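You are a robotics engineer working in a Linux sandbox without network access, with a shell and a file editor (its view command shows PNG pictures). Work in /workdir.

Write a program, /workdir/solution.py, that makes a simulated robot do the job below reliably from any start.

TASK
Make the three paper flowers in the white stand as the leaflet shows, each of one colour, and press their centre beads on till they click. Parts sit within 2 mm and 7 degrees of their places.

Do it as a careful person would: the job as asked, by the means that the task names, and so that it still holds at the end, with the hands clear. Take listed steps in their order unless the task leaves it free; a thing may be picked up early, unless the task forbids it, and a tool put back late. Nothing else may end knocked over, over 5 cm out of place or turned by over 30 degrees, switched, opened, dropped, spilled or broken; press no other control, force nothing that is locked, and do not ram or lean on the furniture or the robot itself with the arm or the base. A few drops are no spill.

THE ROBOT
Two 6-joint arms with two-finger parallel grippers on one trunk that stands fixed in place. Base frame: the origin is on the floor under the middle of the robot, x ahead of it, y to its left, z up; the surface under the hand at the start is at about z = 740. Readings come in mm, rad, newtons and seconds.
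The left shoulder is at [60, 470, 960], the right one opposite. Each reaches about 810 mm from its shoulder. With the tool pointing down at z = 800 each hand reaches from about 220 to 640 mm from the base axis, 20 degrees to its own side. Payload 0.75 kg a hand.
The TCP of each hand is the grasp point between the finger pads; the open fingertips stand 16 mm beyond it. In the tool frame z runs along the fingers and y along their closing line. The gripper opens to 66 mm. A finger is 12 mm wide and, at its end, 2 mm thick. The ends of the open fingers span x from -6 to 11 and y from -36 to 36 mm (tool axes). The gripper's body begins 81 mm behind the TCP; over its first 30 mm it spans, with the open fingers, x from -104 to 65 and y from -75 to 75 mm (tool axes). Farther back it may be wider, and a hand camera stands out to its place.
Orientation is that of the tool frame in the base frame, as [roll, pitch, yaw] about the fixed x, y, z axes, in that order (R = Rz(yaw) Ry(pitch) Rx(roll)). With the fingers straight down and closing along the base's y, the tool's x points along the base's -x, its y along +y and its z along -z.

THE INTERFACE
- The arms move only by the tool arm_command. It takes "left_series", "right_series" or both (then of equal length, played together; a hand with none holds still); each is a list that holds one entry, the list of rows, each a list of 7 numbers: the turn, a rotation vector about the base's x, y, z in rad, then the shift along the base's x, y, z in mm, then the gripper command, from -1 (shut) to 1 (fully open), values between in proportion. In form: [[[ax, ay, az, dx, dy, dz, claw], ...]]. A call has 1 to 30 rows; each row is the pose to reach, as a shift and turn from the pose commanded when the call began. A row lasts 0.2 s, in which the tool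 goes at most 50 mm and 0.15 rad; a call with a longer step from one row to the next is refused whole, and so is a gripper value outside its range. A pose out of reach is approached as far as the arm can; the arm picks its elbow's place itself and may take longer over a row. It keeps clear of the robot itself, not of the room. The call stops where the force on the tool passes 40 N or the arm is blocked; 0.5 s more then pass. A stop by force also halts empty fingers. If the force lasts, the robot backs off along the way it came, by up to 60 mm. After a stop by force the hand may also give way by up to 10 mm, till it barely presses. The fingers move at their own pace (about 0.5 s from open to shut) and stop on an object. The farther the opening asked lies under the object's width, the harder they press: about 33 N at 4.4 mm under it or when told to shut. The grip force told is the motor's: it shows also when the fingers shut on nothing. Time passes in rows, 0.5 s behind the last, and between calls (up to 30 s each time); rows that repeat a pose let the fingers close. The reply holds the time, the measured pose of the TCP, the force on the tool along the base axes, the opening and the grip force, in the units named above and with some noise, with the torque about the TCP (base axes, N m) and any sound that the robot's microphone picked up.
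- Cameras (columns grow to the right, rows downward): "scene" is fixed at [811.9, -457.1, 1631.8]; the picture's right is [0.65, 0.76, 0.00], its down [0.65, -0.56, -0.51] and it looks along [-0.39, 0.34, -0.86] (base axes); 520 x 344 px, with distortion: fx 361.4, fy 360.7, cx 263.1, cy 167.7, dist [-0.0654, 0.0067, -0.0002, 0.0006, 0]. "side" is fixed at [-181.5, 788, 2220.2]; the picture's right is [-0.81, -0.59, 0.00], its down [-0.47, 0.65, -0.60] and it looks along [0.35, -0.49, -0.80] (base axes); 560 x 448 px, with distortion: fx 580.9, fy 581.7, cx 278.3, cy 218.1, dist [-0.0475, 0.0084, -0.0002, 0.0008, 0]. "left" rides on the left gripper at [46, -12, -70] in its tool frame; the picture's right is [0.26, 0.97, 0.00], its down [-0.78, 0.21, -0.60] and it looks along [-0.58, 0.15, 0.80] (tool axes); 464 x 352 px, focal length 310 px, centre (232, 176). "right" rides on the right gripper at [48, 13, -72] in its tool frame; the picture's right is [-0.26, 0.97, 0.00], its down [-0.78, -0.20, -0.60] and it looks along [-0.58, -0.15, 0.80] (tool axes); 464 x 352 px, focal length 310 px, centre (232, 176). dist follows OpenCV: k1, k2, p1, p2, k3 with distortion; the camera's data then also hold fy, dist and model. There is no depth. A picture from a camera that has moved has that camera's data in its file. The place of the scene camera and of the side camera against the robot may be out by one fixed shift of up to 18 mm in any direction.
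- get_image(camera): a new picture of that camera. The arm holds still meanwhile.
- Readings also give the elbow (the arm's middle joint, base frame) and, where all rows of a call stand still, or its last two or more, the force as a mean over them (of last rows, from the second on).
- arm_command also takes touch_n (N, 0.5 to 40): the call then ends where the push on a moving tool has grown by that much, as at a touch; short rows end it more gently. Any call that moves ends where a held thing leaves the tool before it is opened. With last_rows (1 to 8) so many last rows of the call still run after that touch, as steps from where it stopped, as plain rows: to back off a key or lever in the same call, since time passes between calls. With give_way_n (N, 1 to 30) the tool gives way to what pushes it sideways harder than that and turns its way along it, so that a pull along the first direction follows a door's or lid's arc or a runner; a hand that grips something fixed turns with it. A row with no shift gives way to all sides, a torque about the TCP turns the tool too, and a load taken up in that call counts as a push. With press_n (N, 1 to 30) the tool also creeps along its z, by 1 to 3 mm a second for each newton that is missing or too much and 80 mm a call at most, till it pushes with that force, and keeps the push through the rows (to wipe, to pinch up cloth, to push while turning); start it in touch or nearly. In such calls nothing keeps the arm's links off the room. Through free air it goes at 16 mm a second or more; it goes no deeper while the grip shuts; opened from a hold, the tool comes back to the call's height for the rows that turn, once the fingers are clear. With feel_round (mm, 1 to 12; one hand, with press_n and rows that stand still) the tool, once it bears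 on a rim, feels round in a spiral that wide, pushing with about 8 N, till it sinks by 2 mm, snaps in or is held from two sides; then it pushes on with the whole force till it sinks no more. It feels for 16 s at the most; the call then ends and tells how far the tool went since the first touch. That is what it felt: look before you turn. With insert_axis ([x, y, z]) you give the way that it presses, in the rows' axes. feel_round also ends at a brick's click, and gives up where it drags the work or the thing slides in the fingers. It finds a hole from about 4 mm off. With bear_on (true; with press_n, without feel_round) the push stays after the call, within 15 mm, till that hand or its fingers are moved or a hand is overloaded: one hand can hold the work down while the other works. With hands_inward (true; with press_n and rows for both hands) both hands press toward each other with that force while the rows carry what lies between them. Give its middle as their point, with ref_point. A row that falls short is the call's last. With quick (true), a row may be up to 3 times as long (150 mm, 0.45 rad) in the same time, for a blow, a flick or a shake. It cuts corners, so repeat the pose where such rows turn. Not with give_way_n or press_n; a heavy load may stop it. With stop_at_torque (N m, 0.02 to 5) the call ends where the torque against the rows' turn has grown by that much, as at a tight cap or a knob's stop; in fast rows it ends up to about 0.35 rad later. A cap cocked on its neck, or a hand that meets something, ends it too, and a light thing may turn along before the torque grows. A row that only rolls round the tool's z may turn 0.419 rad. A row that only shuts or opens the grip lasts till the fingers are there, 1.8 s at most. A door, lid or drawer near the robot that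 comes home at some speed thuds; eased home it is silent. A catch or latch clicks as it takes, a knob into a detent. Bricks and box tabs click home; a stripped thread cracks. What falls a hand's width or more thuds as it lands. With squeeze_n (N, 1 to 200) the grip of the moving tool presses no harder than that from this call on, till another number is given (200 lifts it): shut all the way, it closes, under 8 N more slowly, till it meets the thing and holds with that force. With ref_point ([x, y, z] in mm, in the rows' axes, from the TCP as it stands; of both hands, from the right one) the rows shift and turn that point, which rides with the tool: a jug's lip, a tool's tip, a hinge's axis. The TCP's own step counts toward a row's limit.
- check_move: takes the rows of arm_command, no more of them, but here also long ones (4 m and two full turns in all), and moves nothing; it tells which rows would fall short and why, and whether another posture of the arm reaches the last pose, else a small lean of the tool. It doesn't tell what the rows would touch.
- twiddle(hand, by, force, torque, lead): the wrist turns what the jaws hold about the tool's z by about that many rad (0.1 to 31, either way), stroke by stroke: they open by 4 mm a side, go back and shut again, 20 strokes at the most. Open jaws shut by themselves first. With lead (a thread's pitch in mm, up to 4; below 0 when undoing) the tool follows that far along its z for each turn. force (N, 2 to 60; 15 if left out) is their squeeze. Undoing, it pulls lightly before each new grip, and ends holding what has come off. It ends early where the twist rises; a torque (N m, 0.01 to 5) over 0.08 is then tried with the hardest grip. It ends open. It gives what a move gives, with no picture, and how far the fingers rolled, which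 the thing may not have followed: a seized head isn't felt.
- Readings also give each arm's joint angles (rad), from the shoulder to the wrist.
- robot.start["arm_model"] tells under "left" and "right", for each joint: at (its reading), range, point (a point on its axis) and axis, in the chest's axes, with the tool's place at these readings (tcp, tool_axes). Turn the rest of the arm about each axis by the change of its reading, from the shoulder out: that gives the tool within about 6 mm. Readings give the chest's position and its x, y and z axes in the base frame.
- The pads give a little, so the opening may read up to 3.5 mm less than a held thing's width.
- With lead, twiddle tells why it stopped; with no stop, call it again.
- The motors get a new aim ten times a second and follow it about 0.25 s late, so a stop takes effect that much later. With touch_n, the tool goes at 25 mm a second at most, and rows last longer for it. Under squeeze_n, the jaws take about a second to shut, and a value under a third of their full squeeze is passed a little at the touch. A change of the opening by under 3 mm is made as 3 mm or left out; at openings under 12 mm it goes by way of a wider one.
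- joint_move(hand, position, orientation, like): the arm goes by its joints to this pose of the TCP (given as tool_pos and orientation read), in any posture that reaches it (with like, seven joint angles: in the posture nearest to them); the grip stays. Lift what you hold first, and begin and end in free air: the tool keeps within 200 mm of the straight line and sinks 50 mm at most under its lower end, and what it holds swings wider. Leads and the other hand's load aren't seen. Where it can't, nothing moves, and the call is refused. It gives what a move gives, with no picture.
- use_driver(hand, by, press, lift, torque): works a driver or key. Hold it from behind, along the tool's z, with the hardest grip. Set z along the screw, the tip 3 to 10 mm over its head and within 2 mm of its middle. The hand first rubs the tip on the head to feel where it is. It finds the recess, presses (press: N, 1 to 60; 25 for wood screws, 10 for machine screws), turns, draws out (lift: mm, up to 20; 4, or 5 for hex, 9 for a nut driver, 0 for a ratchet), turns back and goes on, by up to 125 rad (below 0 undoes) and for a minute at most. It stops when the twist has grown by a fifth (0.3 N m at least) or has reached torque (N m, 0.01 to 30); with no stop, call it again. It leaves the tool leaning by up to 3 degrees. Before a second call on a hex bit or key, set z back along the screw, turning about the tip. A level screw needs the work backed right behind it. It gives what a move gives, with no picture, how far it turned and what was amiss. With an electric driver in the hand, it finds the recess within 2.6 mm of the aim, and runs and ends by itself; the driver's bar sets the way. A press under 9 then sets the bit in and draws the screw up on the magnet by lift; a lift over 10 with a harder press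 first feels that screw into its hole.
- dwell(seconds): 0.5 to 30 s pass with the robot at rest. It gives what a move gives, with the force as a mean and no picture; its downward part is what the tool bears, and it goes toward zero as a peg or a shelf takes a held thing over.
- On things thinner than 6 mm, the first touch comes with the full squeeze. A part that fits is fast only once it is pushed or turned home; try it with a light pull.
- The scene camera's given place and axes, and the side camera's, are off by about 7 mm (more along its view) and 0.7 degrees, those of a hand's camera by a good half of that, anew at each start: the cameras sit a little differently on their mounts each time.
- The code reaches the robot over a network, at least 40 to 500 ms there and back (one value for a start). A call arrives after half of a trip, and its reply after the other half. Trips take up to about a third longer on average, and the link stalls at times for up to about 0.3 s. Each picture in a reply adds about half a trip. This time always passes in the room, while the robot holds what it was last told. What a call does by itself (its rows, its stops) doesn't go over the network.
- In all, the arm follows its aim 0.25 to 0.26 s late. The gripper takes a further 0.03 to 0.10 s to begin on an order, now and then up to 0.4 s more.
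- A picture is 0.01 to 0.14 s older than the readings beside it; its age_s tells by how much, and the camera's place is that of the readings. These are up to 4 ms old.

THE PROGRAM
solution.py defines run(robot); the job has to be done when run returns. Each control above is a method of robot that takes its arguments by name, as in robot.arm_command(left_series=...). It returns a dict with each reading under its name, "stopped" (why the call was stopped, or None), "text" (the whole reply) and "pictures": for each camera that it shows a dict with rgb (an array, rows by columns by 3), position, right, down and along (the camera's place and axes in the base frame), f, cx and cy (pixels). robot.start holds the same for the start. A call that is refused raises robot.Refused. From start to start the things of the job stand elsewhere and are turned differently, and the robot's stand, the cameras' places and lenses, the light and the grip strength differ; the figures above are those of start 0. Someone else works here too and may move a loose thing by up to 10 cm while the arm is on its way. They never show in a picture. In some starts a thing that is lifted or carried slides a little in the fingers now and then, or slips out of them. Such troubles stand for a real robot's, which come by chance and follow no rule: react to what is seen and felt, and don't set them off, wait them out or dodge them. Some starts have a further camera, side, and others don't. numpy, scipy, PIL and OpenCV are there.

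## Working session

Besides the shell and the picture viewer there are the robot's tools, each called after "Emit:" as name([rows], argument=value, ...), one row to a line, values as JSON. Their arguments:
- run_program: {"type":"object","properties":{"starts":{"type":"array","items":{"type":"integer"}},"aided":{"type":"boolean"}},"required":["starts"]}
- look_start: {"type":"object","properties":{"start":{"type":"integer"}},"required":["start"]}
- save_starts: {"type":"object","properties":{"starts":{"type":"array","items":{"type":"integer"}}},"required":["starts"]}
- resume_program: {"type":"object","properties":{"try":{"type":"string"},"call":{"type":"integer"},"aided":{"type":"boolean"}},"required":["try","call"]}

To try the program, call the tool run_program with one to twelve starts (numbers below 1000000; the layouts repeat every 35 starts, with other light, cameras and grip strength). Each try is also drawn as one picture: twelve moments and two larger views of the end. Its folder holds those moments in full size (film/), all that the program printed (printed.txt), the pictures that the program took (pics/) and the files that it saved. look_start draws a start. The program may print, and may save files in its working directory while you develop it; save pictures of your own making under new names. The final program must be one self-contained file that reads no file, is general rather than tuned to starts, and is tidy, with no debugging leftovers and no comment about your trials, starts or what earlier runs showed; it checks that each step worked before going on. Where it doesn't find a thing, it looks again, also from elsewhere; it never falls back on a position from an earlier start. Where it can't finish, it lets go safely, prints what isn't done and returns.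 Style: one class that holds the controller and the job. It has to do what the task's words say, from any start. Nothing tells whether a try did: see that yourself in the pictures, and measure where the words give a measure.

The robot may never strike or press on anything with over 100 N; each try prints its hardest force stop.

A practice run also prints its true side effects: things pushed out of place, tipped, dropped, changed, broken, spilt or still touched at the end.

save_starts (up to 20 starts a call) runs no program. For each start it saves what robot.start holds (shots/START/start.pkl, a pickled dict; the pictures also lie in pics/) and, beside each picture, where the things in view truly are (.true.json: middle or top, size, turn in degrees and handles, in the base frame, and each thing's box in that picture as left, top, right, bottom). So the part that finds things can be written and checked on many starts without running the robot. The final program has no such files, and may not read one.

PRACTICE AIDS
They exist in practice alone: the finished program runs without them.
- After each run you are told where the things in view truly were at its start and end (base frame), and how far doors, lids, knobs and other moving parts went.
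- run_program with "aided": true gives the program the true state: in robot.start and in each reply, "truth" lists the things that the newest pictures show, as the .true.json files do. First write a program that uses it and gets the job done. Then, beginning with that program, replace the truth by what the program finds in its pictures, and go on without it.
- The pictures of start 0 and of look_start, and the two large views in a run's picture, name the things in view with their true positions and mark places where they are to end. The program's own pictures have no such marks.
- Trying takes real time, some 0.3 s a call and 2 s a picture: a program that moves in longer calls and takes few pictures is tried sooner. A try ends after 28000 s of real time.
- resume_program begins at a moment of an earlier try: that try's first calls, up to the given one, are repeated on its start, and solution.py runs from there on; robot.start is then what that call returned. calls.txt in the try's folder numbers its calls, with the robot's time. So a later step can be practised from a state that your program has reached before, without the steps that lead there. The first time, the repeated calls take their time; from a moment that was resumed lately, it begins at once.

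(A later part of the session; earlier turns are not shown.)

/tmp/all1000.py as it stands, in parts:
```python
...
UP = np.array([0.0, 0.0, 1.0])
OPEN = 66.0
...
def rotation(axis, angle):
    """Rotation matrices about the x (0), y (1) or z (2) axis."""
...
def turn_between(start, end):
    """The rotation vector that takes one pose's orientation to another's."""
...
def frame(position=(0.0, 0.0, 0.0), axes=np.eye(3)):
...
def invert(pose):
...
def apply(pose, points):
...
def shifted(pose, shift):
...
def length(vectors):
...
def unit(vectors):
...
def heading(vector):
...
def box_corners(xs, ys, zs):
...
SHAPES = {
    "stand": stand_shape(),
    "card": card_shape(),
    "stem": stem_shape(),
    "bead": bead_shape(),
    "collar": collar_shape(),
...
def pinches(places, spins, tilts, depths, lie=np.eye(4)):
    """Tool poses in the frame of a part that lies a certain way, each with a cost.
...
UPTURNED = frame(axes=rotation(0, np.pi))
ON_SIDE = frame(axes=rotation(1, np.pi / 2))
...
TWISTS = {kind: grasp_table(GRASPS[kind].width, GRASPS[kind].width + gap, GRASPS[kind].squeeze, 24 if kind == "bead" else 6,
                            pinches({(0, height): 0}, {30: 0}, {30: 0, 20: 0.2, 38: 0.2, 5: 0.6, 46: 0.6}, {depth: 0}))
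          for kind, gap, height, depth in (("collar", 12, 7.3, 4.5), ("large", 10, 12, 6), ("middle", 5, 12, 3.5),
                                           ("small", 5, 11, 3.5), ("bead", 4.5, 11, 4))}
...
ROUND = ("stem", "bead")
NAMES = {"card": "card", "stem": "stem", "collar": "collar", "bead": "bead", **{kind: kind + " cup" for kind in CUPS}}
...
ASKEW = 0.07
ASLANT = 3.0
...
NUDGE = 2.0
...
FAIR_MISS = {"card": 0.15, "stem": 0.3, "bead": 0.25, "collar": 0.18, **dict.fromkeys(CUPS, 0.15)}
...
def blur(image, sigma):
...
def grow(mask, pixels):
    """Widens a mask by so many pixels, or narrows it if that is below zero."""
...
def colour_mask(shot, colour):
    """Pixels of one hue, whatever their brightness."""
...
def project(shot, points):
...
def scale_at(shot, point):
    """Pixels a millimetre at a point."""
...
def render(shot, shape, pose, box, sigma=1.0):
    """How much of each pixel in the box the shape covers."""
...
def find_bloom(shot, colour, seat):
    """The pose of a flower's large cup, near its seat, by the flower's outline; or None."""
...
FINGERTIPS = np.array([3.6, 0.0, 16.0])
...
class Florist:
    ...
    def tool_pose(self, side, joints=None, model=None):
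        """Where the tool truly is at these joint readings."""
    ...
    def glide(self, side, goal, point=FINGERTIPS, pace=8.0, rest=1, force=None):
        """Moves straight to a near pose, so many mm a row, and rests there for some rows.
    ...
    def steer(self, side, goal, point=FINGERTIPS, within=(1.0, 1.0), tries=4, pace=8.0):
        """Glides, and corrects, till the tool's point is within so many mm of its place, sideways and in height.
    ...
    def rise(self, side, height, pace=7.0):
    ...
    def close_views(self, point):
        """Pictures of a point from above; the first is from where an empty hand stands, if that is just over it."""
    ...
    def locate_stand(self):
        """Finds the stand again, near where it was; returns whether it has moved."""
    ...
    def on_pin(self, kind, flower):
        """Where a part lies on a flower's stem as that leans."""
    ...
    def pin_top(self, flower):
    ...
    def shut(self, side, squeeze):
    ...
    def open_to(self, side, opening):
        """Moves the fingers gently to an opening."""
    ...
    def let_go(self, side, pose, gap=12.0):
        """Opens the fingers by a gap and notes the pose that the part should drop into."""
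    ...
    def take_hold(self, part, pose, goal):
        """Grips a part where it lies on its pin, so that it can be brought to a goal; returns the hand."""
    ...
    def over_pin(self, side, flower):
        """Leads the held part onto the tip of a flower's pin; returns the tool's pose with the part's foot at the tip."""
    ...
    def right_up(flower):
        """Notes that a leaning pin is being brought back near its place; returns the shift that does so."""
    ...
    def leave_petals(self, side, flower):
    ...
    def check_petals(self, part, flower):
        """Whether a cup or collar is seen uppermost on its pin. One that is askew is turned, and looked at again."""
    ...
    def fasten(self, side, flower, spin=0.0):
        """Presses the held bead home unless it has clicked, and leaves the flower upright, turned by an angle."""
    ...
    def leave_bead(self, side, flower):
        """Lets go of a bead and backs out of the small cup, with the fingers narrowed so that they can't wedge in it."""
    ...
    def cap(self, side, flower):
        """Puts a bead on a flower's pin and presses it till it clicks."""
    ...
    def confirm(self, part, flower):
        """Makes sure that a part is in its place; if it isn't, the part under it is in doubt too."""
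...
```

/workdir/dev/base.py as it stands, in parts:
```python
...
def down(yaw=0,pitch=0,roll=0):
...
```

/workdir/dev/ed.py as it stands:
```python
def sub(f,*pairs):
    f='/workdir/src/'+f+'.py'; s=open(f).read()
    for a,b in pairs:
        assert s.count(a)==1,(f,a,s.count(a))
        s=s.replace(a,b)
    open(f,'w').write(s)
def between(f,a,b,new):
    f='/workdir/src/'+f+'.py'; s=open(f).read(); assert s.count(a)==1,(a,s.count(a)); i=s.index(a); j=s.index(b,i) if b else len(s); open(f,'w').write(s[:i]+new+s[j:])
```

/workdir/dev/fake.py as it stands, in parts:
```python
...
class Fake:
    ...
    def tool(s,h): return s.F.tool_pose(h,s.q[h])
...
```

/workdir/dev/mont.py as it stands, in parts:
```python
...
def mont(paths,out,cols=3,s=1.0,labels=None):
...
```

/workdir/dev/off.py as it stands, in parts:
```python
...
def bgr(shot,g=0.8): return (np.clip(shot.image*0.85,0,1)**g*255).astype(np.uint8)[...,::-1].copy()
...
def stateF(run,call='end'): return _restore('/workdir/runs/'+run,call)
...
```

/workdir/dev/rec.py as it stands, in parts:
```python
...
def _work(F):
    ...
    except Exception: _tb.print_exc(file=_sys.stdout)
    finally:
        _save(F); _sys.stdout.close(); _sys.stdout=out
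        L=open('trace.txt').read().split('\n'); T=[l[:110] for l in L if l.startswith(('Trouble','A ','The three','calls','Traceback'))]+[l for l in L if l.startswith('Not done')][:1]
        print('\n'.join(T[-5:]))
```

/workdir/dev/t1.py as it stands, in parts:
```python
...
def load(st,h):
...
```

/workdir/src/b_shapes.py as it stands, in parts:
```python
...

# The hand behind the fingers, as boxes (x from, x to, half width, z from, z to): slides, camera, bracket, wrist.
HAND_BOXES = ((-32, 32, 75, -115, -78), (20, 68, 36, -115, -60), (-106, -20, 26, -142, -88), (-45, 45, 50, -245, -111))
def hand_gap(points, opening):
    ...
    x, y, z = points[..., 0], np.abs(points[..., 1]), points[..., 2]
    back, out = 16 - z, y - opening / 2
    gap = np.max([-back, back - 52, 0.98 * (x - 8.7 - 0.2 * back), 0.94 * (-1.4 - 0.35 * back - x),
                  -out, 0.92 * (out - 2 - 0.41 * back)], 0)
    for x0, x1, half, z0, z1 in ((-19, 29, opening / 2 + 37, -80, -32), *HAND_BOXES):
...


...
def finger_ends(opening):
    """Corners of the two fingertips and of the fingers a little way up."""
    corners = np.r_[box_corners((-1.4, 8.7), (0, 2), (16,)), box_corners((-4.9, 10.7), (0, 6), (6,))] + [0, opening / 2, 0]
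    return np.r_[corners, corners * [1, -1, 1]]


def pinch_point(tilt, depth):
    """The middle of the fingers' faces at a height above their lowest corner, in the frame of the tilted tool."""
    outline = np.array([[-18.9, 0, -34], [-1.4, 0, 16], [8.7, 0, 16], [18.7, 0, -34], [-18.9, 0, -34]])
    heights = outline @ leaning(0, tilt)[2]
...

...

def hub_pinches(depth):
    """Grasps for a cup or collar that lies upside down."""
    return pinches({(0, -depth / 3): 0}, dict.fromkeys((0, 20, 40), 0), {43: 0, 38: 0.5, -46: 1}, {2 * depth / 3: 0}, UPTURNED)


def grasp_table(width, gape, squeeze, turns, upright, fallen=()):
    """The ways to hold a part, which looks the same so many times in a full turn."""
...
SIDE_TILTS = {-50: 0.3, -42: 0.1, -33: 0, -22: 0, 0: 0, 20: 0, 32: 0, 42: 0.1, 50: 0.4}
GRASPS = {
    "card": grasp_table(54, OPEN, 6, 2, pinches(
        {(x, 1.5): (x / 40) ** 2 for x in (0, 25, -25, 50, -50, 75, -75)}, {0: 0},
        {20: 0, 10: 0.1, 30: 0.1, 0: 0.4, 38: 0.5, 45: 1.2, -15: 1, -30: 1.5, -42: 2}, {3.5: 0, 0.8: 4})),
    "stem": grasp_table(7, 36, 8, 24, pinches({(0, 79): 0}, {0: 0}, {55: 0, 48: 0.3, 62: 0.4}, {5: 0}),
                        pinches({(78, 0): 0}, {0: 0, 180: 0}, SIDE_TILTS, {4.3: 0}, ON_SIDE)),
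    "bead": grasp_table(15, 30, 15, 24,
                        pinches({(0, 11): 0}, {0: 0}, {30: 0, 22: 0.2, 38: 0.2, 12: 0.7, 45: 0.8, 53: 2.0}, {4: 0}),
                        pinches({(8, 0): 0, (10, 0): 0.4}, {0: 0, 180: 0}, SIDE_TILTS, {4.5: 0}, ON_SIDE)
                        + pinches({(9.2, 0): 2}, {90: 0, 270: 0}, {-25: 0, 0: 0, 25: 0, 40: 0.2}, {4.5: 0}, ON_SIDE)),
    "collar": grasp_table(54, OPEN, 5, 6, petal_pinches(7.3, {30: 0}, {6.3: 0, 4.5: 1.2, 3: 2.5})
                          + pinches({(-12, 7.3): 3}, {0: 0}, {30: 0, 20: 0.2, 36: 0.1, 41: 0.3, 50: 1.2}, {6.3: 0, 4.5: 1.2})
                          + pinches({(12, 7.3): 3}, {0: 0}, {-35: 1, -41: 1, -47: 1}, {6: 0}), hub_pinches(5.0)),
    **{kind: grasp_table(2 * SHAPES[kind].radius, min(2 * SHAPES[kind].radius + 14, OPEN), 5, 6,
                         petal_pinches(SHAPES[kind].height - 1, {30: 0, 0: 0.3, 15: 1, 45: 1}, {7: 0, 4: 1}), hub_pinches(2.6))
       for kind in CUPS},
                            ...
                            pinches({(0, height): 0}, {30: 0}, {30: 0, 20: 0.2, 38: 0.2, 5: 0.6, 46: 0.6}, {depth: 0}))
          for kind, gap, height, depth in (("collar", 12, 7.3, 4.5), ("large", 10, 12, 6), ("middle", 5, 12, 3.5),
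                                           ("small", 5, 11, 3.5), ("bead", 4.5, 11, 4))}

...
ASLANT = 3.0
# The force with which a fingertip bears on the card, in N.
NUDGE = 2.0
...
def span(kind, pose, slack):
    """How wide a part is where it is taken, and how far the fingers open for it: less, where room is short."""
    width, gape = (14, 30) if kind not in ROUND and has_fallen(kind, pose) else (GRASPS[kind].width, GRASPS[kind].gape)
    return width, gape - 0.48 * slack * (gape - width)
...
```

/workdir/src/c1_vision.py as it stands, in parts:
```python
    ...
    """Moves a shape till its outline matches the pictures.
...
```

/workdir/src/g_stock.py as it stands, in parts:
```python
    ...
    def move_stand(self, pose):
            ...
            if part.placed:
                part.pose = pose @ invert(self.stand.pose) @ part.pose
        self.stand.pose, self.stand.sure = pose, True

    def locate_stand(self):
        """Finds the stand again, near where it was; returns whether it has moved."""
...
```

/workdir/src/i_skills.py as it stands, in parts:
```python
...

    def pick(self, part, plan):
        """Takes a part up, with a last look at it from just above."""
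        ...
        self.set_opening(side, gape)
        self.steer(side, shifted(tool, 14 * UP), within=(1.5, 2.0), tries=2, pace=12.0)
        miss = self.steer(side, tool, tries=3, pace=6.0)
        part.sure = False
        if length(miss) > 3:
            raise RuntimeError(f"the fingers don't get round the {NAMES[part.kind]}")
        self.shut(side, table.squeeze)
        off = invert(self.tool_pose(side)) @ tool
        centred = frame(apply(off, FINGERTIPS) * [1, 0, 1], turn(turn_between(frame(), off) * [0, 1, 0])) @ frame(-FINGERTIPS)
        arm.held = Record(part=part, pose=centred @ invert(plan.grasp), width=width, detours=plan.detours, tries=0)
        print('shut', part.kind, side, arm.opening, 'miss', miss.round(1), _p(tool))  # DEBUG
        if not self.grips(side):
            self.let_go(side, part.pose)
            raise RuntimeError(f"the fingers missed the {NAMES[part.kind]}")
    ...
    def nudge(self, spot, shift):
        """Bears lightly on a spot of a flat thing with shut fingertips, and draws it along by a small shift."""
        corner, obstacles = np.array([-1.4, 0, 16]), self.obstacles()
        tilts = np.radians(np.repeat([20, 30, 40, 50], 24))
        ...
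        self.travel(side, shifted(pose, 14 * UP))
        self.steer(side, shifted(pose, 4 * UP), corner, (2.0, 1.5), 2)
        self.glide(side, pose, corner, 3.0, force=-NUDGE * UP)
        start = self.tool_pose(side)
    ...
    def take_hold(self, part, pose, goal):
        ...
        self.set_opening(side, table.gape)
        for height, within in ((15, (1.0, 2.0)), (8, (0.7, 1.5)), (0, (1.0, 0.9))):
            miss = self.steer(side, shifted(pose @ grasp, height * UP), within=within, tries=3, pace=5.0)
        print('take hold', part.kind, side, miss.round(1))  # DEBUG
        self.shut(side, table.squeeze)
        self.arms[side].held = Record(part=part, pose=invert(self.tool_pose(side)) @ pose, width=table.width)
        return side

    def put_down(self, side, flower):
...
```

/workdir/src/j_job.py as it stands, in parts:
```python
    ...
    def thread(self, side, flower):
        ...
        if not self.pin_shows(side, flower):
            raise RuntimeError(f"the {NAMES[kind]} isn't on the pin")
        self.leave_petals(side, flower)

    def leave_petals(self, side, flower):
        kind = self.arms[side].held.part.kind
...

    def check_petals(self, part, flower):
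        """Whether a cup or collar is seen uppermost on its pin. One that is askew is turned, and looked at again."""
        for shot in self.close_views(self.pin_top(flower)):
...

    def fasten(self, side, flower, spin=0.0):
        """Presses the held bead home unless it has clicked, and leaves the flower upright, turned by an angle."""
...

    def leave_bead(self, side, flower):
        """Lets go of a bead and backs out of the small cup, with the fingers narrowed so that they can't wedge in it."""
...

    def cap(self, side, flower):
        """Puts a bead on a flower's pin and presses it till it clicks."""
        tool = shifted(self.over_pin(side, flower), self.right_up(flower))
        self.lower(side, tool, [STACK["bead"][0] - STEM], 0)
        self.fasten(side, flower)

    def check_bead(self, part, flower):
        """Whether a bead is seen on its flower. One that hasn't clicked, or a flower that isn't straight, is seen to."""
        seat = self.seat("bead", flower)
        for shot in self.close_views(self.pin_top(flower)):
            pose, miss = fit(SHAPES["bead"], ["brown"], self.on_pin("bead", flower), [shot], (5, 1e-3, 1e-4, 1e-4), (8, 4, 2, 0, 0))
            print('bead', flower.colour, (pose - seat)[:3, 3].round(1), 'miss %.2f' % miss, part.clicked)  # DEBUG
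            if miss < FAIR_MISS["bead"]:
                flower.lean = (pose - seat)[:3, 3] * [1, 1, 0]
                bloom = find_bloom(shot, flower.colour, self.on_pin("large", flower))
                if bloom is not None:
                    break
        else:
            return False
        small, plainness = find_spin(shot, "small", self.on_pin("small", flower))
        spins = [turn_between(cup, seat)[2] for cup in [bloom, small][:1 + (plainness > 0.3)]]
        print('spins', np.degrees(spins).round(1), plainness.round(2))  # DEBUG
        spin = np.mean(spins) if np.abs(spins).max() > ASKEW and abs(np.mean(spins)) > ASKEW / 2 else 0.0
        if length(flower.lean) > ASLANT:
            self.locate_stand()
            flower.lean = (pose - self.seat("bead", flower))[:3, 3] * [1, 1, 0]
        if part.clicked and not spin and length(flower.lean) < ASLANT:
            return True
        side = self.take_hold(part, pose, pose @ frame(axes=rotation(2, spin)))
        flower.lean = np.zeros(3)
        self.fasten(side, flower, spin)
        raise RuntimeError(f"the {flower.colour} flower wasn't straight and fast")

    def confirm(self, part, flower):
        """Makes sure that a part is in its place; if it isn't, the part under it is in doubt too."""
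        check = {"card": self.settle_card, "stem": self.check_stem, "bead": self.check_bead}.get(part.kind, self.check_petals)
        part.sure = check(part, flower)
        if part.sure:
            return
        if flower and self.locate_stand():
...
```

```bash
cd /workdir && cp -r src src_old7 && cat > /tmp/e5.py <<'E'
exec(open('/workdir/dev/ed.py').read())
sub('b_shapes',
('''# The hand behind the fingers, as boxes''','''# How far beyond the TCP the fingertips meet a thing.
TIP = 18.5
# The hand behind the fingers, as boxes'''),
('''    back, out = 16 - z, y - opening / 2
    gap = np.max([-back, back - 52, 0.98 * (x - 8.7 - 0.2 * back), 0.94 * (-1.4 - 0.35 * back - x),
                  -out, 0.92 * (out - 2 - 0.41 * back)], 0)''','''    back, out = np.maximum(16 - z, 0), y - opening / 2
    gap = np.max([z - TIP, back - 52, 0.98 * (x - 8.7 - 0.2 * back), 0.94 * (-1.4 - 0.35 * back - x),
                  -out, 0.92 * (out - 2 - 0.41 * back)], 0)'''),
('box_corners((-1.4, 8.7), (0, 2), (16,)), box','box_corners((-1.4, 8.7), (0, 2), (TIP,)), box'),
('[-1.4, 0, 16], [8.7, 0, 16]','[-1.4, 0, TIP], [8.7, 0, TIP]'),
('{3.5: 0, 0.8: 4}','{5.6: 0, 1.0: 4}'),
('{55: 0, 48: 0.3, 62: 0.4}, {5: 0}','{55: 0, 48: 0.3, 62: 0.4}, {6.4: 0}'),
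('SIDE_TILTS, {4.3: 0}','SIDE_TILTS, {5.5: 0}'),
('45: 0.8, 53: 2.0}, {4: 0}','45: 0.8, 53: 2.0}, {5.3: 0}'),
('SIDE_TILTS, {4.5: 0}, ON_SIDE)\n','SIDE_TILTS, {6: 0}, ON_SIDE)\n'),
('40: 0.2}, {4.5: 0}','40: 0.2}, {6: 0}'),
('{6.3: 0, 4.5: 1.2, 3: 2.5}','{6.7: 0, 4.5: 2}'),
('50: 1.2}, {6.3: 0, 4.5: 1.2}','50: 1.2}, {6.7: 0}'),
('-47: 1}, {6: 0})','-47: 1}, {6.7: 0})'),
('{7: 0, 4: 1}), hub_pinches(2.6))','{9: 0, 6: 1}),\n                         pinches({(0, -SHAPES[kind].height + 3): 0}, {30: 0, 0: 0.3}, FLIP_TILTS, {2.6: 0}, UPTURNED))'),
('''def hub_pinches(depth):
    """Grasps for a cup or collar that lies upside down."""
    return pinches({(0, -depth / 3): 0}, dict.fromkeys((0, 20, 40), 0), {43: 0, 38: 0.5, -46: 1}, {2 * depth / 3: 0}, UPTURNED)


''',''),
('''{6.7: 0}), hub_pinches(5.0)),''','''{6.7: 0}),
                          pinches({(0, -2): 0}, dict.fromkeys((0, 20, 40), 0), FLIP_TILTS, {3: 0}, UPTURNED)),'''),
('''GRASPS = {''','''FLIP_TILTS = {50: 0, 43: 0.3, 36: 0.8, -46: 1}
GRASPS = {'''),
('''(("collar", 12, 7.3, 4.5), ("large", 10, 12, 6), ("middle", 5, 12, 3.5),
                                           ("small", 5, 11, 3.5), ("bead", 4.5, 11, 4))}''','''(("collar", 12, 7.3, 6), ("large", 10, 12, 6), ("middle", 5, 12, 3.5),
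                                           ("small", 5, 11, 3.5), ("bead", 8, 12.5, 1.5))}'''),
('''(14, 30) if kind not in ROUND and has_fallen''','''(14, 30) if kind == "collar" and has_fallen'''),
('''# The force with which a fingertip''','''# How far over its seat a bead lies before it clicks.
UNCLICKED = 1.3
# The force with which a fingertip'''),
)
sub('i_skills',
('''        self.steer(side, shifted(tool, 14 * UP), within=(1.5, 2.0), tries=2, pace=12.0)
        miss = self.steer(side, tool, tries=3, pace=6.0)
        part.sure = False
        if length(miss) > 3:
            raise RuntimeError(f"the fingers don't get round the {NAMES[part.kind]}")
        self.shut(side, table.squeeze)
''','''        self.steer(side, shifted(tool, 14 * UP), within=(1.5, 2.0), tries=2, pace=12.0)
        miss = self.steer(side, tool, tries=3, pace=6.0)
        part.sure = False
        if length(miss) > 3.5:
            raise RuntimeError(f"the fingers don't get round the {NAMES[part.kind]}")
        if miss[2] > 1:
            self.ease_up(side)
        self.shut(side, table.squeeze)
        if arm.opening > width + 0.5:
            self.ease_up(side)
            self.shut(side, table.squeeze)
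'''),
('''    def pick(self, part, plan):''','''    def ease_up(self, side):
        """Lifts the fingertips just off what they bear on, so that they can close."""
        print('ease', self.arms[side].opening)  # DEBUG
        self.glide(side, shifted(self.tool_pose(side), 0.8 * UP), force=np.zeros(3))

    def pick(self, part, plan):'''),
('corner, obstacles = np.array([-1.4, 0, 16]), self','corner, obstacles = np.array([-1.4, 0, TIP]), self'),
('''        self.glide(side, pose, corner, 3.0, force=-NUDGE * UP)''','''        self.glide(side, shifted(pose, -1.5 * UP), corner, 3.0, force=-NUDGE * UP)'''),
('''        self.steer(side, shifted(pose, 4 * UP), corner''','''        self.steer(side, shifted(pose, 3 * UP), corner'''),
('''        for height, within in ((15, (1.0, 2.0)), (8, (0.7, 1.5)), (0, (1.0, 0.9))):
            miss = self.steer(side, shifted(pose @ grasp, height * UP), within=within, tries=3, pace=5.0)
        print('take hold', part.kind, side, miss.round(1))  # DEBUG
        self.shut(side, table.squeeze)
        self.arms[side].held = Record(part=part, pose=invert(self.tool_pose(side)) @ pose, width=table.width)
        return side
''','''        self.steer(side, shifted(pose @ grasp, 10 * UP), within=(1.0, 2.0), tries=3)
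        for height in (0, -1.5, -3):
            self.steer(side, shifted(pose @ grasp, height * UP), within=(0.9, 0.9), tries=3, pace=5.0)
            self.shut(side, table.squeeze)
            print('take hold', part.kind, side, (self.tool_pose(side) - pose @ grasp)[:3, 3].round(1), self.arms[side].opening)  # DEBUG
            if self.arms[side].opening > table.width - 2:
                self.arms[side].held = Record(part=part, pose=invert(self.tool_pose(side)) @ pose, width=table.width)
                return side
            self.open_to(side, table.gape)
        raise RuntimeError(f"the fingers missed the {NAMES[part.kind]}")
'''),
('''        part.pose = pose
        self.open_to(side, min(GRASPS[part.kind].width + gap, OPEN))''','''        part.pose = pose
        if part.kind == "bead":
            self.shut(side, 4)
        self.open_to(side, min(GRASPS[part.kind].width + gap, OPEN))'''),
)
between('j_job','    def leave_petals(','    def check_petals(','''    def leave_on_pin(self, side, flower, gap):
        """Lets go of a part on its pin, and backs out of the cups under it."""
        self.let_go(side, self.on_pin(self.arms[side].held.part.kind, flower), gap)
        self.rise(side, 7, 3.5)
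        self.rise(side, self.pin_top(flower)[2] + 26 - apply(self.tool_pose(side), FINGERTIPS)[2])

''')
between('j_job','    def leave_bead(','    def confirm(','''    def cap(self, side, flower):
        """Drops a bead onto a flower's pin, before the fingers get down into the small cup."""
        self.over_pin(side, flower)
        self.leave_on_pin(side, flower, 4.5)
        self.open_to(side, 45)

    def check_bead(self, part, flower):
        """Whether a bead is seen on its flower; None if it had to be pressed home or its flower had to be set straight."""
        seat = shifted(self.on_pin("bead", flower), UNCLICKED * (not part.clicked) * UP)
        for shot in self.close_views(self.pin_top(flower)):
            pose, miss = fit(SHAPES["bead"], ["brown"], seat, [shot], (5, 1e-3, 1e-4, 1e-4), (8, 4, 2, 0, 0))
            print('bead', flower.colour, (pose - seat)[:3, 3].round(1), 'miss %.2f' % miss, part.clicked)  # DEBUG
            if miss < FAIR_MISS["bead"]:
                flower.lean = (pose - self.seat("bead", flower))[:3, 3] * [1, 1, 0]
                bloom = find_bloom(shot, flower.colour, self.on_pin("large", flower))
                if bloom is not None and length((bloom - pose)[:2, 3]) < 5:
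                    break
        else:
            return False
        spin = turn_between(bloom, self.seat("large", flower))[2]
        spin *= part.clicked and abs(spin) > ASKEW
        if part.clicked and length(flower.lean) > ASLANT:
            self.locate_stand()
            flower.lean = (pose - self.seat("bead", flower))[:3, 3] * [1, 1, 0]
        if part.clicked and not spin and length(flower.lean) < ASLANT:
            return True
        side = self.take_hold(part, pose, pose @ frame(axes=rotation(2, spin)))
        self.right_up(flower)
        self.fasten(side, flower, spin)
        return None

''')
sub('j_job',
('''            raise RuntimeError(f"the {NAMES[kind]} isn't on the pin")
        self.leave_petals(side, flower)''','''            raise RuntimeError(f"the {NAMES[kind]} isn't on the pin")
        self.leave_on_pin(side, flower, TWISTS[kind].gape - TWISTS[kind].width)'''),
('''is seen uppermost on its pin. One that is askew is turned, and looked at again."""''','''is seen uppermost on its pin; None if it lay askew and had to be turned."""'''),
('''            self.leave_petals(side, flower)
        raise RuntimeError(f"the {NAMES[part.kind]} lay askew")''','''            self.leave_on_pin(side, flower, TWISTS[part.kind].gape - TWISTS[part.kind].width)
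        return None'''),
('''    def fasten(self, side, flower, spin=0.0):''','''    def fasten(self, side, flower, spin):'''),
('''        finally:
            self.leave_bead(side, flower)''','''        finally:
            self.leave_on_pin(side, flower, 7)
            self.open_to(side, 45)'''),
('''        part.sure = check(part, flower)
        if part.sure:
            return''','''        verdict = check(part, flower)
        part.sure = bool(verdict)
        if verdict or verdict is None:
            return'''),
)
E
python3 /tmp/e5.py && cat src/c1_vision.py
```

```text
# ---------------------------------------------------------------- seeing

def blur(image, sigma):
    return cv2.GaussianBlur(np.asarray(image, np.float32), (0, 0), sigma)


def grow(mask, pixels):
    """Widens a mask by so many pixels, or narrows it if that is below zero."""
    disc = cv2.getStructuringElement(cv2.MORPH_ELLIPSE, (2 * abs(pixels) + 1,) * 2)
    return (cv2.dilate if pixels > 0 else cv2.erode)(mask.astype(np.uint8), disc) > 0


def white_of(pictures):
    """The colour of the brightest neutral things in some pictures, where they aren't overexposed."""
    pixels = np.concatenate([cv2.blur(rgb.astype(np.float32), (5, 5))[~grow(rgb.max(2) > 250, 3)] for rgb in pictures])
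    floor = pixels.min(1)
    return np.median(pixels[floor >= np.percentile(floor, 95)], 0)


def colour_mask(shot, colour):
    """Pixels of one hue, whatever their brightness."""
    if colour not in shot.masks:
        smooth = blur(shot.image, 0.8) + 0.015
        red, blue = np.log(smooth[..., 0] / smooth[..., 1]), np.log(smooth[..., 2] / smooth[..., 1])
        hue, least = np.radians(TINTS[colour][0]), TINTS[colour][1]
        strength = red * np.cos(hue) + blue * np.sin(hue)
        stray = np.abs(blue * np.cos(hue) - red * np.sin(hue))
        shot.masks[colour] = ((strength > least) & (stray < 0.04 + 0.24 * strength)
                              & (smooth.max(2) > 0.08) & shot.clear)
    return shot.masks[colour]


def blobs(mask, least):
    """The mask's connected patches, each as an array of (column, row)."""
    count, labels = cv2.connectedComponents(grow(grow(mask, 1), -1).astype(np.uint8))
    sizes = np.bincount(labels.ravel(), minlength=count)
    return [np.argwhere(labels == k)[:, ::-1].astype(float) for k in range(1, count) if sizes[k] >= least]


def project(shot, points):
    local = apply(invert(shot.pose), points)
    return local[..., :2] / np.maximum(local[..., 2:], 5.0) * shot.focal + shot.centre


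def rays(shot, pixels):
    flat = (np.asarray(pixels, float) - shot.centre) / shot.focal
    return np.concatenate([flat, np.ones_like(flat[..., :1])], -1) @ shot.pose[:3, :3].T


def on_level(shot, pixels, height):
    """Where the pixels' rays meet a level plane."""
    eye, ways = shot.pose[:3, 3], rays(shot, pixels)
    return eye + ways * ((height - eye[2]) / np.minimum(ways[..., 2], -0.05))[..., None]


def scale_at(shot, point):
    """Pixels a millimetre at a point."""
    return shot.focal / max(apply(invert(shot.pose), point)[2], 5.0)


def window(shot, points, margin):
    """The part of the picture round some points, as left, top, right, bottom."""
    pixels, size = project(shot, points), shot.image.shape[1::-1]
    low = np.clip(pixels.min(0) - margin, 0, size).astype(int)
    return (*low, *np.clip(pixels.max(0) + margin + 1, 0, size).astype(int))


def crop(image, box):
    return image[box[1]:box[3], box[0]:box[2]]


def render(shot, shape, pose, box, sigma=1.0):
    """How much of each pixel in the box the shape covers."""
    size, fine = (box[2] - box[0], box[3] - box[1]), 3
    pixels = ((project(shot, apply(pose, shape.points)) - box[:2] + 0.5) * fine - 0.5) * 16
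    pieces = np.split(np.round(pixels).astype(np.int32), shape.cuts)
    canvas = np.zeros((size[1] * fine, size[0] * fine), np.uint8)
    for piece in pieces[:shape.solids]:
        cv2.fillConvexPoly(canvas, cv2.convexHull(piece), 255, 8, 4)
    for piece in pieces[shape.solids:shape.solids + shape.sheets]:
        cv2.fillPoly(canvas, [piece], 255, 8, 4)
    rims = pieces[shape.solids + shape.sheets:]
    for pair in zip(rims[::2], rims[1::2]):
        area, common = cv2.intersectConvexConvex(*(cv2.convexHull(rim.astype(np.float32)) for rim in pair))
        if area > 0:
            cv2.fillConvexPoly(canvas, np.round(common).astype(np.int32), 0, 8, 4)
    return blur(cv2.resize(canvas, size, interpolation=cv2.INTER_AREA), sigma) / 255


def unmix(image, model, clear):
    """Each pixel's share of the thing's colour against the colour beside it, and how sure that is."""
    def local_colour(where):
        weight = (where & clear).astype(np.float32)
        return blur(image * weight[..., None], 2.5) / (blur(weight, 2.5)[..., None] + 1e-6), blur(weight, 2.5) > 0.01

    (inner, has_inner), (outer, has_outer) = local_colour(model > 0.88), local_colour(model < 0.06)
    ii, io, oo = (inner * inner).sum(2), (inner * outer).sum(2), (outer * outer).sum(2)
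    pi, po = (image * inner).sum(2), (image * outer).sum(2)
    slack = 2e-3 * ii * oo / (ii + oo + 1e-6) + 1e-5
    ii, io, oo, pi, po = ii + slack, io + slack, oo + slack, pi + slack, po + slack
    own, other = np.maximum(pi * oo - po * io, 0), np.maximum(po * ii - pi * io, 0)
    contrast = (ii * oo - io * io) / np.maximum(ii, oo)
    return own / (own + other + 1e-12), contrast / (contrast + 0.03 ** 2) * (has_inner & has_outer & clear)


def fit(shape, colours, pose, shots, trust=(30.0, 30.0, 0.6, 1.0), stages=(3.0, 1.5, 0, 0)):
    """Moves a shape till its outline matches the pictures.

    A stage above zero matches the colour masks blurred by so many pixels, a zero the fine edges.
    Trust is the expected error of the given pose: place and height (mm), tilt and spin (rad).
    Returns the pose and the share of the outline's area that still disagrees.
    """
    first, miss = pose, 9.0
    stiffness = np.diag(1 / np.repeat(trust, (2, 1, 2, 1)) ** 2)

    def moved(start, step):
        axes = start[:3, :3] @ turn(step[3:])
        return frame(apply(start, shape.centre) + step[:3] - axes @ shape.centre, axes)

    for stage in stages:
        sigma, views = max(stage, 1.0), []
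        for shot in shots:
            box = window(shot, apply(pose, shape.points), 6 + 3 * stage)
            if min(box[2] - box[0], box[3] - box[1]) < 10:
                continue
            clear = crop(shot.clear, box)
            mask = crop(np.any([colour_mask(shot, colour) for colour in colours], 0), box)
            if stage:
                seen, weight = blur(mask, sigma) / (blur(clear, sigma) + 1e-6), clear.astype(np.float32)
            else:
                seen, weight = unmix(crop(shot.image, box), render(shot, shape, pose, box), clear)
            views.append((shot, box, seen, weight, mask))
        if not views:
            return pose, 9.0
        pixel = sigma / scale_at(views[0][0], apply(pose, shape.centre))
        probes = np.diag([0.6 * pixel] * 3 + [2.5 * pixel / shape.size] * 3)
        for _ in range(4 if stage else 2):
            gone = np.r_[apply(pose, shape.centre) - apply(first, shape.centre),
                         first[:3, :3].T @ turn_between(first, pose)]
            normal, pull = stiffness.copy(), -stiffness @ gone
            for shot, box, seen, weight, _ in views:
                error = seen - render(shot, shape, pose, box, sigma)
                slopes = np.array([(render(shot, shape, moved(pose, probe), box, sigma)
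                                    - render(shot, shape, moved(pose, -probe), box, sigma)).ravel() / (2 * probe.sum())
                                   for probe in probes])
                weighted = slopes * (4 * sigma * weight / (1 + (error / 0.4) ** 2)).ravel()
                normal += weighted @ slopes.T
                pull += weighted @ error.ravel()
            step = np.linalg.solve(normal, pull)
            step /= max(1.0, length(step[3:]) / 0.3)
            pose = moved(pose, step)
            if (np.abs(step) < 0.3 * probes.diagonal()).all():
                break
    wrong = total = 0.0
    for shot, box, _, _, mask in views:
        model, clear = render(shot, shape, pose, box), crop(shot.clear, box)
        near = grow(model > 0.5, 4) & clear
        wrong += np.clip(np.abs(blur(mask, 1.0) - model) * 2 - 0.5, 0, 1)[near].sum()
        total += model[clear].sum()
    return pose, wrong / total if total > 20 else 9.0


def refit(kind, colour, pose, shots, reach=3.0):
    """Fits a part near its known pose; it keeps its height and tilt unless the pictures clearly tell otherwise."""
    shape, spin = SHAPES[kind], 1e-4 if kind in ROUND else 0.2
    free, free_miss = fit(shape, [colour], pose, shots, (reach, 3, 0.15, spin), (reach + 1, 2, 0, 0))
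    start = frame([*apply(free, shape.centre)[:2], apply(pose, shape.centre)[2]], pose[:3, :3]) @ frame(-shape.centre)
    start = start @ frame(axes=rotation(2, (pose[:3, :3].T @ turn_between(pose, free))[2]))
    kept, kept_miss = fit(shape, [colour], start, shots, (2, 1e-3, 1e-4, spin), (1.5, 0, 0))
    changed = abs((apply(free, shape.centre) - apply(kept, shape.centre))[2]) > 2.5 or free[:3, 2] @ pose[:3, 2] < 0.996
    return (free, free_miss) if changed and free_miss < kept_miss - 0.01 else (kept, kept_miss)


def petal_guesses(shot, colour):
    """Flat-lying cups or collars that could explain the patches of one colour."""
    guesses = []
    for pixels in blobs(colour_mask(shot, colour), 60):
        spots = on_level(shot, pixels, BOARD_Z + 6)
        middle = spots.mean(0)
        offsets = (spots - middle)[:, :2]
        radii = length(offsets)
        reach = np.percentile(radii, 97) * 1.03
        if not 10 < reach < 38:
            continue
        outer = radii > 0.75 * reach
        spin = np.angle((radii[outer] ** 4 * np.exp(6j * heading(offsets[outer]))).sum()) / 6
        kinds = ["collar"] if colour == "green" else sorted(CUPS, key=lambda k: abs(np.log(SHAPES[k].radius / reach)))
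        guesses.append((kinds[0], frame(middle - 6 * UP, rotation(2, spin))))
    return guesses


def sample(image, pixels, outside=0):
    """The image's values at the pixels."""
    columns, rows = np.moveaxis(np.round(np.clip(pixels, -9, 9999)).astype(int), -1, 0)
    inside = (columns >= 0) & (columns < image.shape[1]) & (rows >= 0) & (rows < image.shape[0])
    values = image[np.where(inside, rows, 0), np.where(inside, columns, 0)]
    values[~inside] = outside
    return values


def shown(shot, shape, pose):
    """The share of a shape that is in the picture and not behind a finger."""
    return sample(shot.clear, project(shot, apply(pose, shape.points))).mean()


def without(shot, *bodies):
    """The same picture with the convex hulls of some sets of points left out."""
    hidden = np.zeros(shot.clear.shape, np.uint8)
    for points in bodies:
        if apply(invert(shot.pose), points)[:, 2].max() > 5:
            cv2.fillConvexPoly(hidden, cv2.convexHull(np.round(project(shot, points)).astype(np.int32)), 1)
    clear = shot.clear & (hidden == 0)
    return Record(**{**vars(shot), "clear": clear, "masks": {name: mask & clear for name, mask in shot.masks.items()}})
```

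```bash
cd /workdir && grep -n "^def \|^[A-Z_]* =" src/c2_find.py | awk -F'[:( ]' '{printf "%s:%s ", $1,$3}' ; echo; sed -n '/^def best_views/,/^def find_standing_stems/p' src/c2_find.py | head -190
```

```text
6:= 7:= 10:from_above 22:mean_view 28:votes 32:edge_view 43:best_match 60:outline_pattern 70:card_pattern 76:find_boards 83:find_easel 93:easel_body 98:find_card 104:dots 111:find_bare_stand 126:find_dressed_stand 135:peaks 144:best_views 150:resting 156:lowest 160:lying_guesses 172:crossing 180:fit_loose 204:find_loose 224:plainness 234:on_grid 239:block_under 243:find_standing_stems 251:logs_at 259:in_clear 263:woodenness 270:greenness 277:search 287:find_hole 298:find_card_hole 318:find_pin 340:find_pin_under 362:find_spin 383:find_petals 398:find_bloom 406:fit_edges 436:find_rim 454:= 460:find_held_stem 500:find_swing 519:stalk_view 
def best_views(shots, shape, pose, count=3):
    """The pictures that show the most of a shape, largest."""
    worth = [shown(shot, shape, pose) ** 4 * scale_at(shot, pose[:3, 3]) for shot in shots]
    return [shots[k] for k in np.argsort(worth)[::-1][:count] if shown(shots[k], shape, pose) > 0.5]


def resting(shape, place, axes, floor):
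    """The pose of a shape with its middle over a place and its lowest point on the floor."""
    pose = frame([*place[:2], 0] - axes @ shape.centre, axes)
    return shifted(pose, (floor - lowest(shape, pose)) * UP)


def lowest(shape, pose):
    return apply(pose, shape.points)[:, 2].min()


def lying_guesses(kind):
    """Rounds of orientations that a loose part may have, the likeliest first."""
    quarters = np.arange(4) * np.pi / 2
    if kind == "bead":
        return [[np.eye(3), *(rotation(2, quarters + 0.4) @ rotation(1, np.pi / 2))]]
    if kind == "stem":
        return [rotation(2, np.arange(16) * np.pi / 8) @ rotation(1, np.pi / 2)]
    spins = rotation(2, np.arange(3) * SIXTH / 3)
    return [spins, [rotation(2, a) @ rotation(1, 0.6) @ spin for a in quarters for spin in spins[:2]],
            [*(rotation(2, np.arange(12) * np.pi / 6) @ rotation(1, 1.4) @ rotation(2, SIXTH / 2)), *(rotation(0, np.pi) @ spins)]]


def crossing(shots, colour, place):
    """The point near a place on the table where the pictures agree best on seeing a colour."""
    points = [*place, BOARD_Z] + box_corners(np.arange(-40, 41, 3), np.arange(-40, 41, 3), np.arange(-4, 32, 3))
    seen = np.prod([sample(blur(colour_mask(shot, colour), 9) + 0.1 * ~shot.clear, project(shot, points), 0.1) + 0.02
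                    for shot in shots], 0)
    return seen ** 2 @ points / (seen ** 2).sum()


def fit_loose(kinds, colour, place, floor, shots):
    """The best fit, as (miss, kind, pose), of a part that lies near a place, any way round.

    The unlikely ways are tried only in close pictures.
    """
    shape, best = SHAPES[kinds[0]], (9.0, None, None)
    views = best_views(shots, shape, resting(shape, place, lying_guesses(kinds[0])[0][0], floor))
    trust = (8.0, 8.0, 0.6, 1e-3 if kinds[0] in ROUND else 1.0)
    close = [shot for shot in shots if length(shot.pose[:3, 3] - [*place, floor]) < 200]
    for doubt, guesses in zip((0.0, 0.01, 0.02), lying_guesses(kinds[0])):
        if doubt > 0.01:
            views, place = close, crossing(close, colour, place) if close else place
        if not views or best[0] < 0.08 or (0.7 < best[0] < 9 and not close):
            continue
        tries = [(*fit(SHAPES[kind], [colour], resting(SHAPES[kind], place, axes, floor), views[:2], trust,
                       (6, 2.5) if doubt > 0.01 else (2.5,)), kind) for kind in kinds for axes in guesses]
        for pose, _, kind in sorted(tries, key=lambda attempt: attempt[1])[:3 if kinds[0] in ROUND else 2]:
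            pose, miss = fit(SHAPES[kind], [colour], pose, views, trust, (1.2, 0))
            if (miss + doubt < best[0] and -19 < lowest(SHAPES[kind], pose) - floor < 17
                    and not (kind in ROUND and pose[2, 2] < -0.6)):
                best = miss + doubt, kind, pose
    return best


def find_loose(shots, colour, kinds, floor, allowed):
    """Parts of one colour, one for each of the kinds, that lie at about a floor's height, as (kind, pose)."""
    found, kinds = [], list(kinds)
    seen = votes(shots, colour, floor + 7) * allowed
    for _ in range(len(kinds) + 3):
        likely = blur(seen, 2) - blur(seen, 9) if "bead" in kinds else blur(seen, 7 / CELL)
        if not kinds or likely.max() < 0.1:
            break
        place = GRID[np.unravel_index(np.argmax(likely), likely.shape)]
        miss, kind, pose = fit_loose(sorted(set(kinds)), colour, place, floor, shots)
        print('loose', colour, place, kind, round(float(miss), 3), kind and _p(pose))  # DEBUG
        seen[length(GRID - place) < 12] = 0
        if miss < (0.3 if kind in ROUND else 0.2):
            found.append((kind, pose))
            kinds.remove(kind)
            for *spot, _, radius in as_balls(kind, pose):
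                seen[length(GRID - spot) < radius + 8] = 0
    return found


def plainness(shots):
    """For each point of the grid, how far the table round it is bare and flat."""
    def smoothness(shot):
        slopes = np.array(np.gradient(np.log(blur(shot.image, 1.0) + 0.03), axis=(0, 1)))
        return 1 - np.minimum(np.sqrt((slopes ** 2).sum((0, 3))) / 0.08, 1)

    plain = np.pad(mean_view(shots, smoothness, (TABLE_Z + BOARD_Z) / 2) > 0.6, 1)
    return CELL * cv2.distanceTransform(plain.astype(np.uint8), cv2.DIST_L2, 5)[1:-1, 1:-1]


def on_grid(values, points):
    """A map's values under some points."""
    return sample(values, (points[..., 1::-1] - GRID[0, 0, ::-1]) / CELL)


def block_under(foot):
    return foot[:3, 3] * [1, 1, 0] + box_corners((-12, 12), (-12, 12), (BOARD_Z, BOARD_Z + BLOCK))


def find_standing_stems(shots):
```

```bash
cd /workdir && cat > dev/near.py <<'E'
"""near.py run x y z from to n: crops round a point in the pictures that show it largest"""
exec(open('/workdir/dev/off.py').read())
S=shots_of(sys.argv[1]); P=np.array(sys.argv[2:5],float); a,b,n=map(int,sys.argv[5:8]); R=float(sys.argv[8]) if len(sys.argv)>8 else 50
c=[]
for i in range(a,min(b,len(S))):
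    s=S.S[i]; q=project(s,P); d=apply(invert(s.pose),P)[2]
    if d>40 and 40<q[0]<424 and 40<q[1]<312 and np.unpackbits(s.clear).reshape(352,464)[int(q[1]),int(q[0])]: c.append((d,i,unit(s.pose[:3,3]-P)))
out=[];lab=[];ways=[]
for d,i,w in sorted(c,key=lambda t:t[0]):
    if len(out)<n and all(length(w-v)>0.25 for v in ways):
        s=S[i]; q=project(s,P); k=150/(R*scale_at(s,P)); M=np.array([[k,0,150-k*q[0]],[0,k,150-k*q[1]]]); out.append(cv2.warpAffine(bgr(s),M,(300,300),flags=cv2.INTER_CUBIC)); lab.append('%d d%.0f el%.0f'%(i,d,np.degrees(np.arcsin(w[2])))); ways.append(w)
mont(out,'view/a.png',4,1.0,lab)
E
python3 dev/near.py 030_start36 422 152 868 100 365 8
```

```text
(no output)
```

View /workdir/view/a.png

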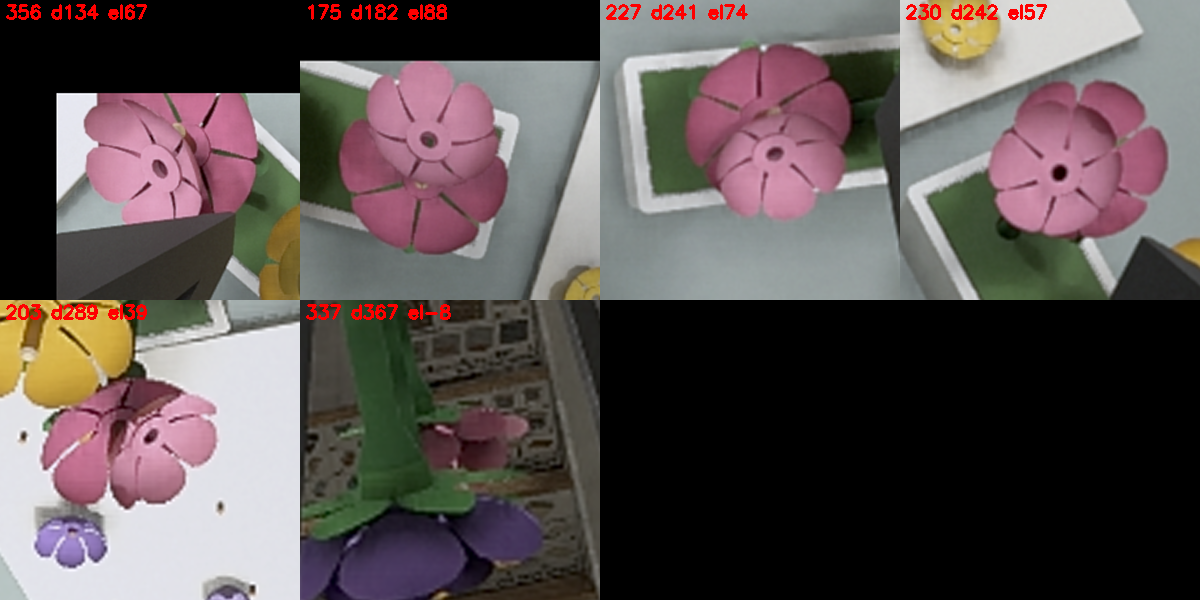

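```bash
cd /workdir && cat > dev/drops.py <<'E'
exec(open('/workdir/dev/off.py').read())
import re
for d in sorted(sum((glob.glob(f'/workdir/runs/{p}_start*') for p in sys.argv[1:]),[])):
    if not os.path.exists(d+'/log.pkl'): continue
    try: L=pickle.load(open(d+'/log.pkl','rb'))[1]
    except Exception as e: continue
    for i,(n,k,r) in enumerate(L):
        if isinstance(r,dict) and r.get('stopped') and 'left the tool' in r['text']:
            side='left' if 'left_series' in k else 'right'; row=int(re.search(r'row (\d+)',r['text'])[1]); rows=np.array(k[side+'_series'][0])
            j=i-1
            while L[j][0]!='arm_command' or 'squeeze_n' not in L[j][1]: j-=1
            p0=np.array(L[j][2][side+'_tool_pos']); before=np.array(L[i-1][2][side+'_tool_pos'])
            print(d[-11:],'row',row,'of',len(rows),'from pick',(np.array(r[side+'_tool_pos'])-p0).round(),'open',L[j][2][side+'_grip_width'],'thud' if 'thud' in r['text'] else '')
E
python3 dev/drops.py 026 029 030; sed -n '1,32p;135,142p' src/c2_find.py; grep -n "def looks_down" -A4 src/*.py
```

```text
# ---------------------------------------------------------------- finding things

# The table is mapped on a level grid, with x along the rows and y along the columns.
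CELL = 2.0
GRID = np.stack(np.meshgrid(np.arange(200, 841, CELL), np.arange(-560, 561, CELL), indexing="ij"), -1)


def from_above(shots, picture_of, height):
    """What each picture shows at the grid's points at one height; NaN where it doesn't show them."""
    views = []
    for shot in shots:
        to_world = np.array([[0, CELL, GRID[0, 0, 0]], [CELL, 0, GRID[0, 0, 1]], [0, 0, height], [0, 0, 1]])
        lens = np.array([[shot.focal, 0, shot.centre[0]], [0, shot.focal, shot.centre[1]], [0, 0, 1]])
        picture = np.where(shot.clear, picture_of(shot), np.nan).astype(np.float32)
        views.append(cv2.warpPerspective(picture, lens @ invert(shot.pose)[:3] @ to_world, GRID.shape[1::-1],
                                         flags=cv2.WARP_INVERSE_MAP | cv2.INTER_LINEAR, borderValue=np.nan))
    return np.array(views)


def mean_view(shots, picture_of, height):
    """The mean of the views from above; it fades to zero where few pictures see."""
    views = from_above(shots, picture_of, height)
    return (np.nansum(views, 0) / (np.isfinite(views).sum(0) + 0.25)).astype(np.float32)


def votes(shots, colour, height):
    return mean_view(shots, lambda shot: colour_mask(shot, colour), height)


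def edge_view(shots, height):
def peaks(values, least, apart, most):
    """The places of a map's highest peaks."""
    values, places = values.copy(), []
    while values.max() > least and len(places) < most:
        places.append(GRID[np.unravel_index(np.argmax(values), values.shape)])
        values[length(GRID - places[-1]) < apart] = 0
    return places

src/a_geometry.py:116:def looks_down(poses):
src/a_geometry.py-117-    """Whether the hand's camera sees the things between the fingers from above."""
src/a_geometry.py-118-    return poses[..., 2, :3] @ [-0.6, 0.0, 0.8] < -0.55
src/a_geometry.py-119-
src/a_geometry.py-120-Traceback (most recent call last):
  File "/workdir/dev/drops.py", line 12, in <module>
    p0=np.array(L[j][2][side+'_tool_pos']); before=np.array(L[i-1][2][side+'_tool_pos'])
                                                            ~~~~~~~~~^^^^^^^^^^^^^^^^^^
KeyError: 'right_tool_pos'
```

```bash
cd /workdir && sed -i "s/; before=np.array(L\[i-1\]\[2\]\[side+'_tool_pos'\])//" dev/drops.py && python3 dev/drops.py 026 029 030
```

```text
026_start10 row 10 of 21 from pick [-19.  56. 177.] open 53.6 thud
026_start11 row 21 of 21 from pick [ 82. 296.  64.] open 53.6 
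/026_start9 row 2 of 2 from pick [  8.  -5. -35.] open 52.2 
029_start15 row 17 of 17 from pick [-221.  462.  174.] open 53.5 thud
029_start16 row 7 of 11 from pick [-119.  202.  176.] open 53.5 
029_start23 row 10 of 18 from pick [ -3. 124. 162.] open 53.4 thud
/029_start8 row 3 of 7 from pick [ 2. -0. 16.] open 52.6 
/029_start8 row 6 of 11 from pick [ 70. -88. 145.] open 55.6 
030_start36 row 5 of 5 from pick [  76. -302.  129.] open 41.2 
030_start38 row 6 of 21 from pick [  0. -16. 224.] open 41.4 thud
```

```bash
cd /workdir && cat > dev/hue.py <<'E'
exec(open('/workdir/dev/off.py').read())
for d in sorted(glob.glob('/workdir/runs/029_start*')+glob.glob('/workdir/runs/030_start*')):
    S=shots_of(d.split('/')[-1]); F=stateF(d.split('/')[-1]); out={}
    for i in range(min(len(S),110)):
        h=S.S[i].held; by=S.S[i].by
        if h and h[0] in('collar','card') and by in('pick','went_in'): s=S[i]; k=h[0]; m=render(s,SHAPES[k],s.tool@h[2],(0,0,464,352))>0.95
        elif h and h[0]=='large' and by=='peek': s=S[i]; k='seat'; m=render(s,SHAPES['card'],F.seat('card',None),(0,0,464,352))>0.95
        else: continue
        m=grow(m,-2)&colour_mask(s,'green'); sm=blur(s.image,.8)[m]+.015
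        out.setdefault(k,[]).append(np.c_[np.log(sm[:,0]/sm[:,1]),np.log(sm[:,2]/sm[:,1])])
    print(d[-7:],'  '.join('%s %s s%.2f'%(k,np.percentile(np.degrees(heading(np.concatenate(v))),[5,25,50,75,95]).round().astype(int),np.median(length(np.concatenate(v)))) for k,v in sorted(out.items()) if len(np.concatenate(v))))
E
python3 dev/hue.py
```

```text
_start0 card [-121 -119 -118 -116 -111] s0.67  collar [-132 -131 -130 -130 -127] s0.74  seat [-131 -129 -121 -118 -111] s0.68Traceback (most recent call last):
  File "/workdir/dev/hue.py", line 3, in <module>
    S=shots_of(d.split('/')[-1]); F=stateF(d.split('/')[-1]); out={}
  File "<string>", line 21, in shots_of
FileNotFoundError: [Errno 2] No such file or directory: '/workdir/runs/029_start1/shots.pkl'
```

```bash
cd /workdir && sed -i "s|^    S=shots_of(d.split|    if not os.path.exists(d+'/shots.pkl'): continue\n    S=shots_of(d.split|" dev/hue.py && python3 dev/hue.py
```

```text
_start0 card [-121 -119 -118 -116 -111] s0.67  collar [-132 -131 -130 -130 -127] s0.74  seat [-131 -129 -121 -118 -111] s0.68
start14 card [-122 -121 -120 -117 -111] s0.62  collar [-133 -132 -132 -131 -126] s0.75  seat [-132 -131 -122 -120 -117] s0.65
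start15 card [-121 -120 -119 -116 -111] s0.61  collar [-132 -131 -131 -130 -130] s0.73  seat [-131 -130 -123 -121 -118] s0.63
start16 card [-124 -123 -121 -118 -113] s0.60  collar [-134 -133 -133 -132 -132] s0.74
start19 card [-120 -119 -117 -115 -110] s0.64  collar [-131 -131 -130 -130 -128] s0.73  seat [-131 -130 -128 -120 -118] s0.68
start22 card [-124 -122 -119 -116 -113] s0.62
start23 card [-124 -122 -121 -120 -115] s0.57  collar [-133 -132 -132 -131 -126] s0.72  seat [-132 -130 -125 -120 -117] s0.70
start29 card [-116 -115 -114 -113 -110] s0.58  collar [-128 -128 -127 -127 -125] s0.68  seat [-125 -125 -124 -114 -111] s0.71
_start8 card [-120 -119 -118 -116 -110] s0.65  collar [-132 -131 -131 -131 -125] s0.74
start36 card [-121 -120 -119 -118 -112] s0.64  collar [-132 -132 -131 -130 -125] s0.74  seat [-132 -131 -130 -128 -118] s0.74
start37 card [-121 -120 -119 -116 -111] s0.63
start38 card [-119 -118 -117 -115 -111] s0.59  collar [-130 -130 -129 -129 -126] s0.73  seat [-127 -126 -121 -114 -113] s0.70
start39 card [-120 -118 -117 -116 -111] s0.60  collar [-131 -131 -130 -130 -129] s0.71  seat [-129 -128 -125 -117 -114] s0.72
```

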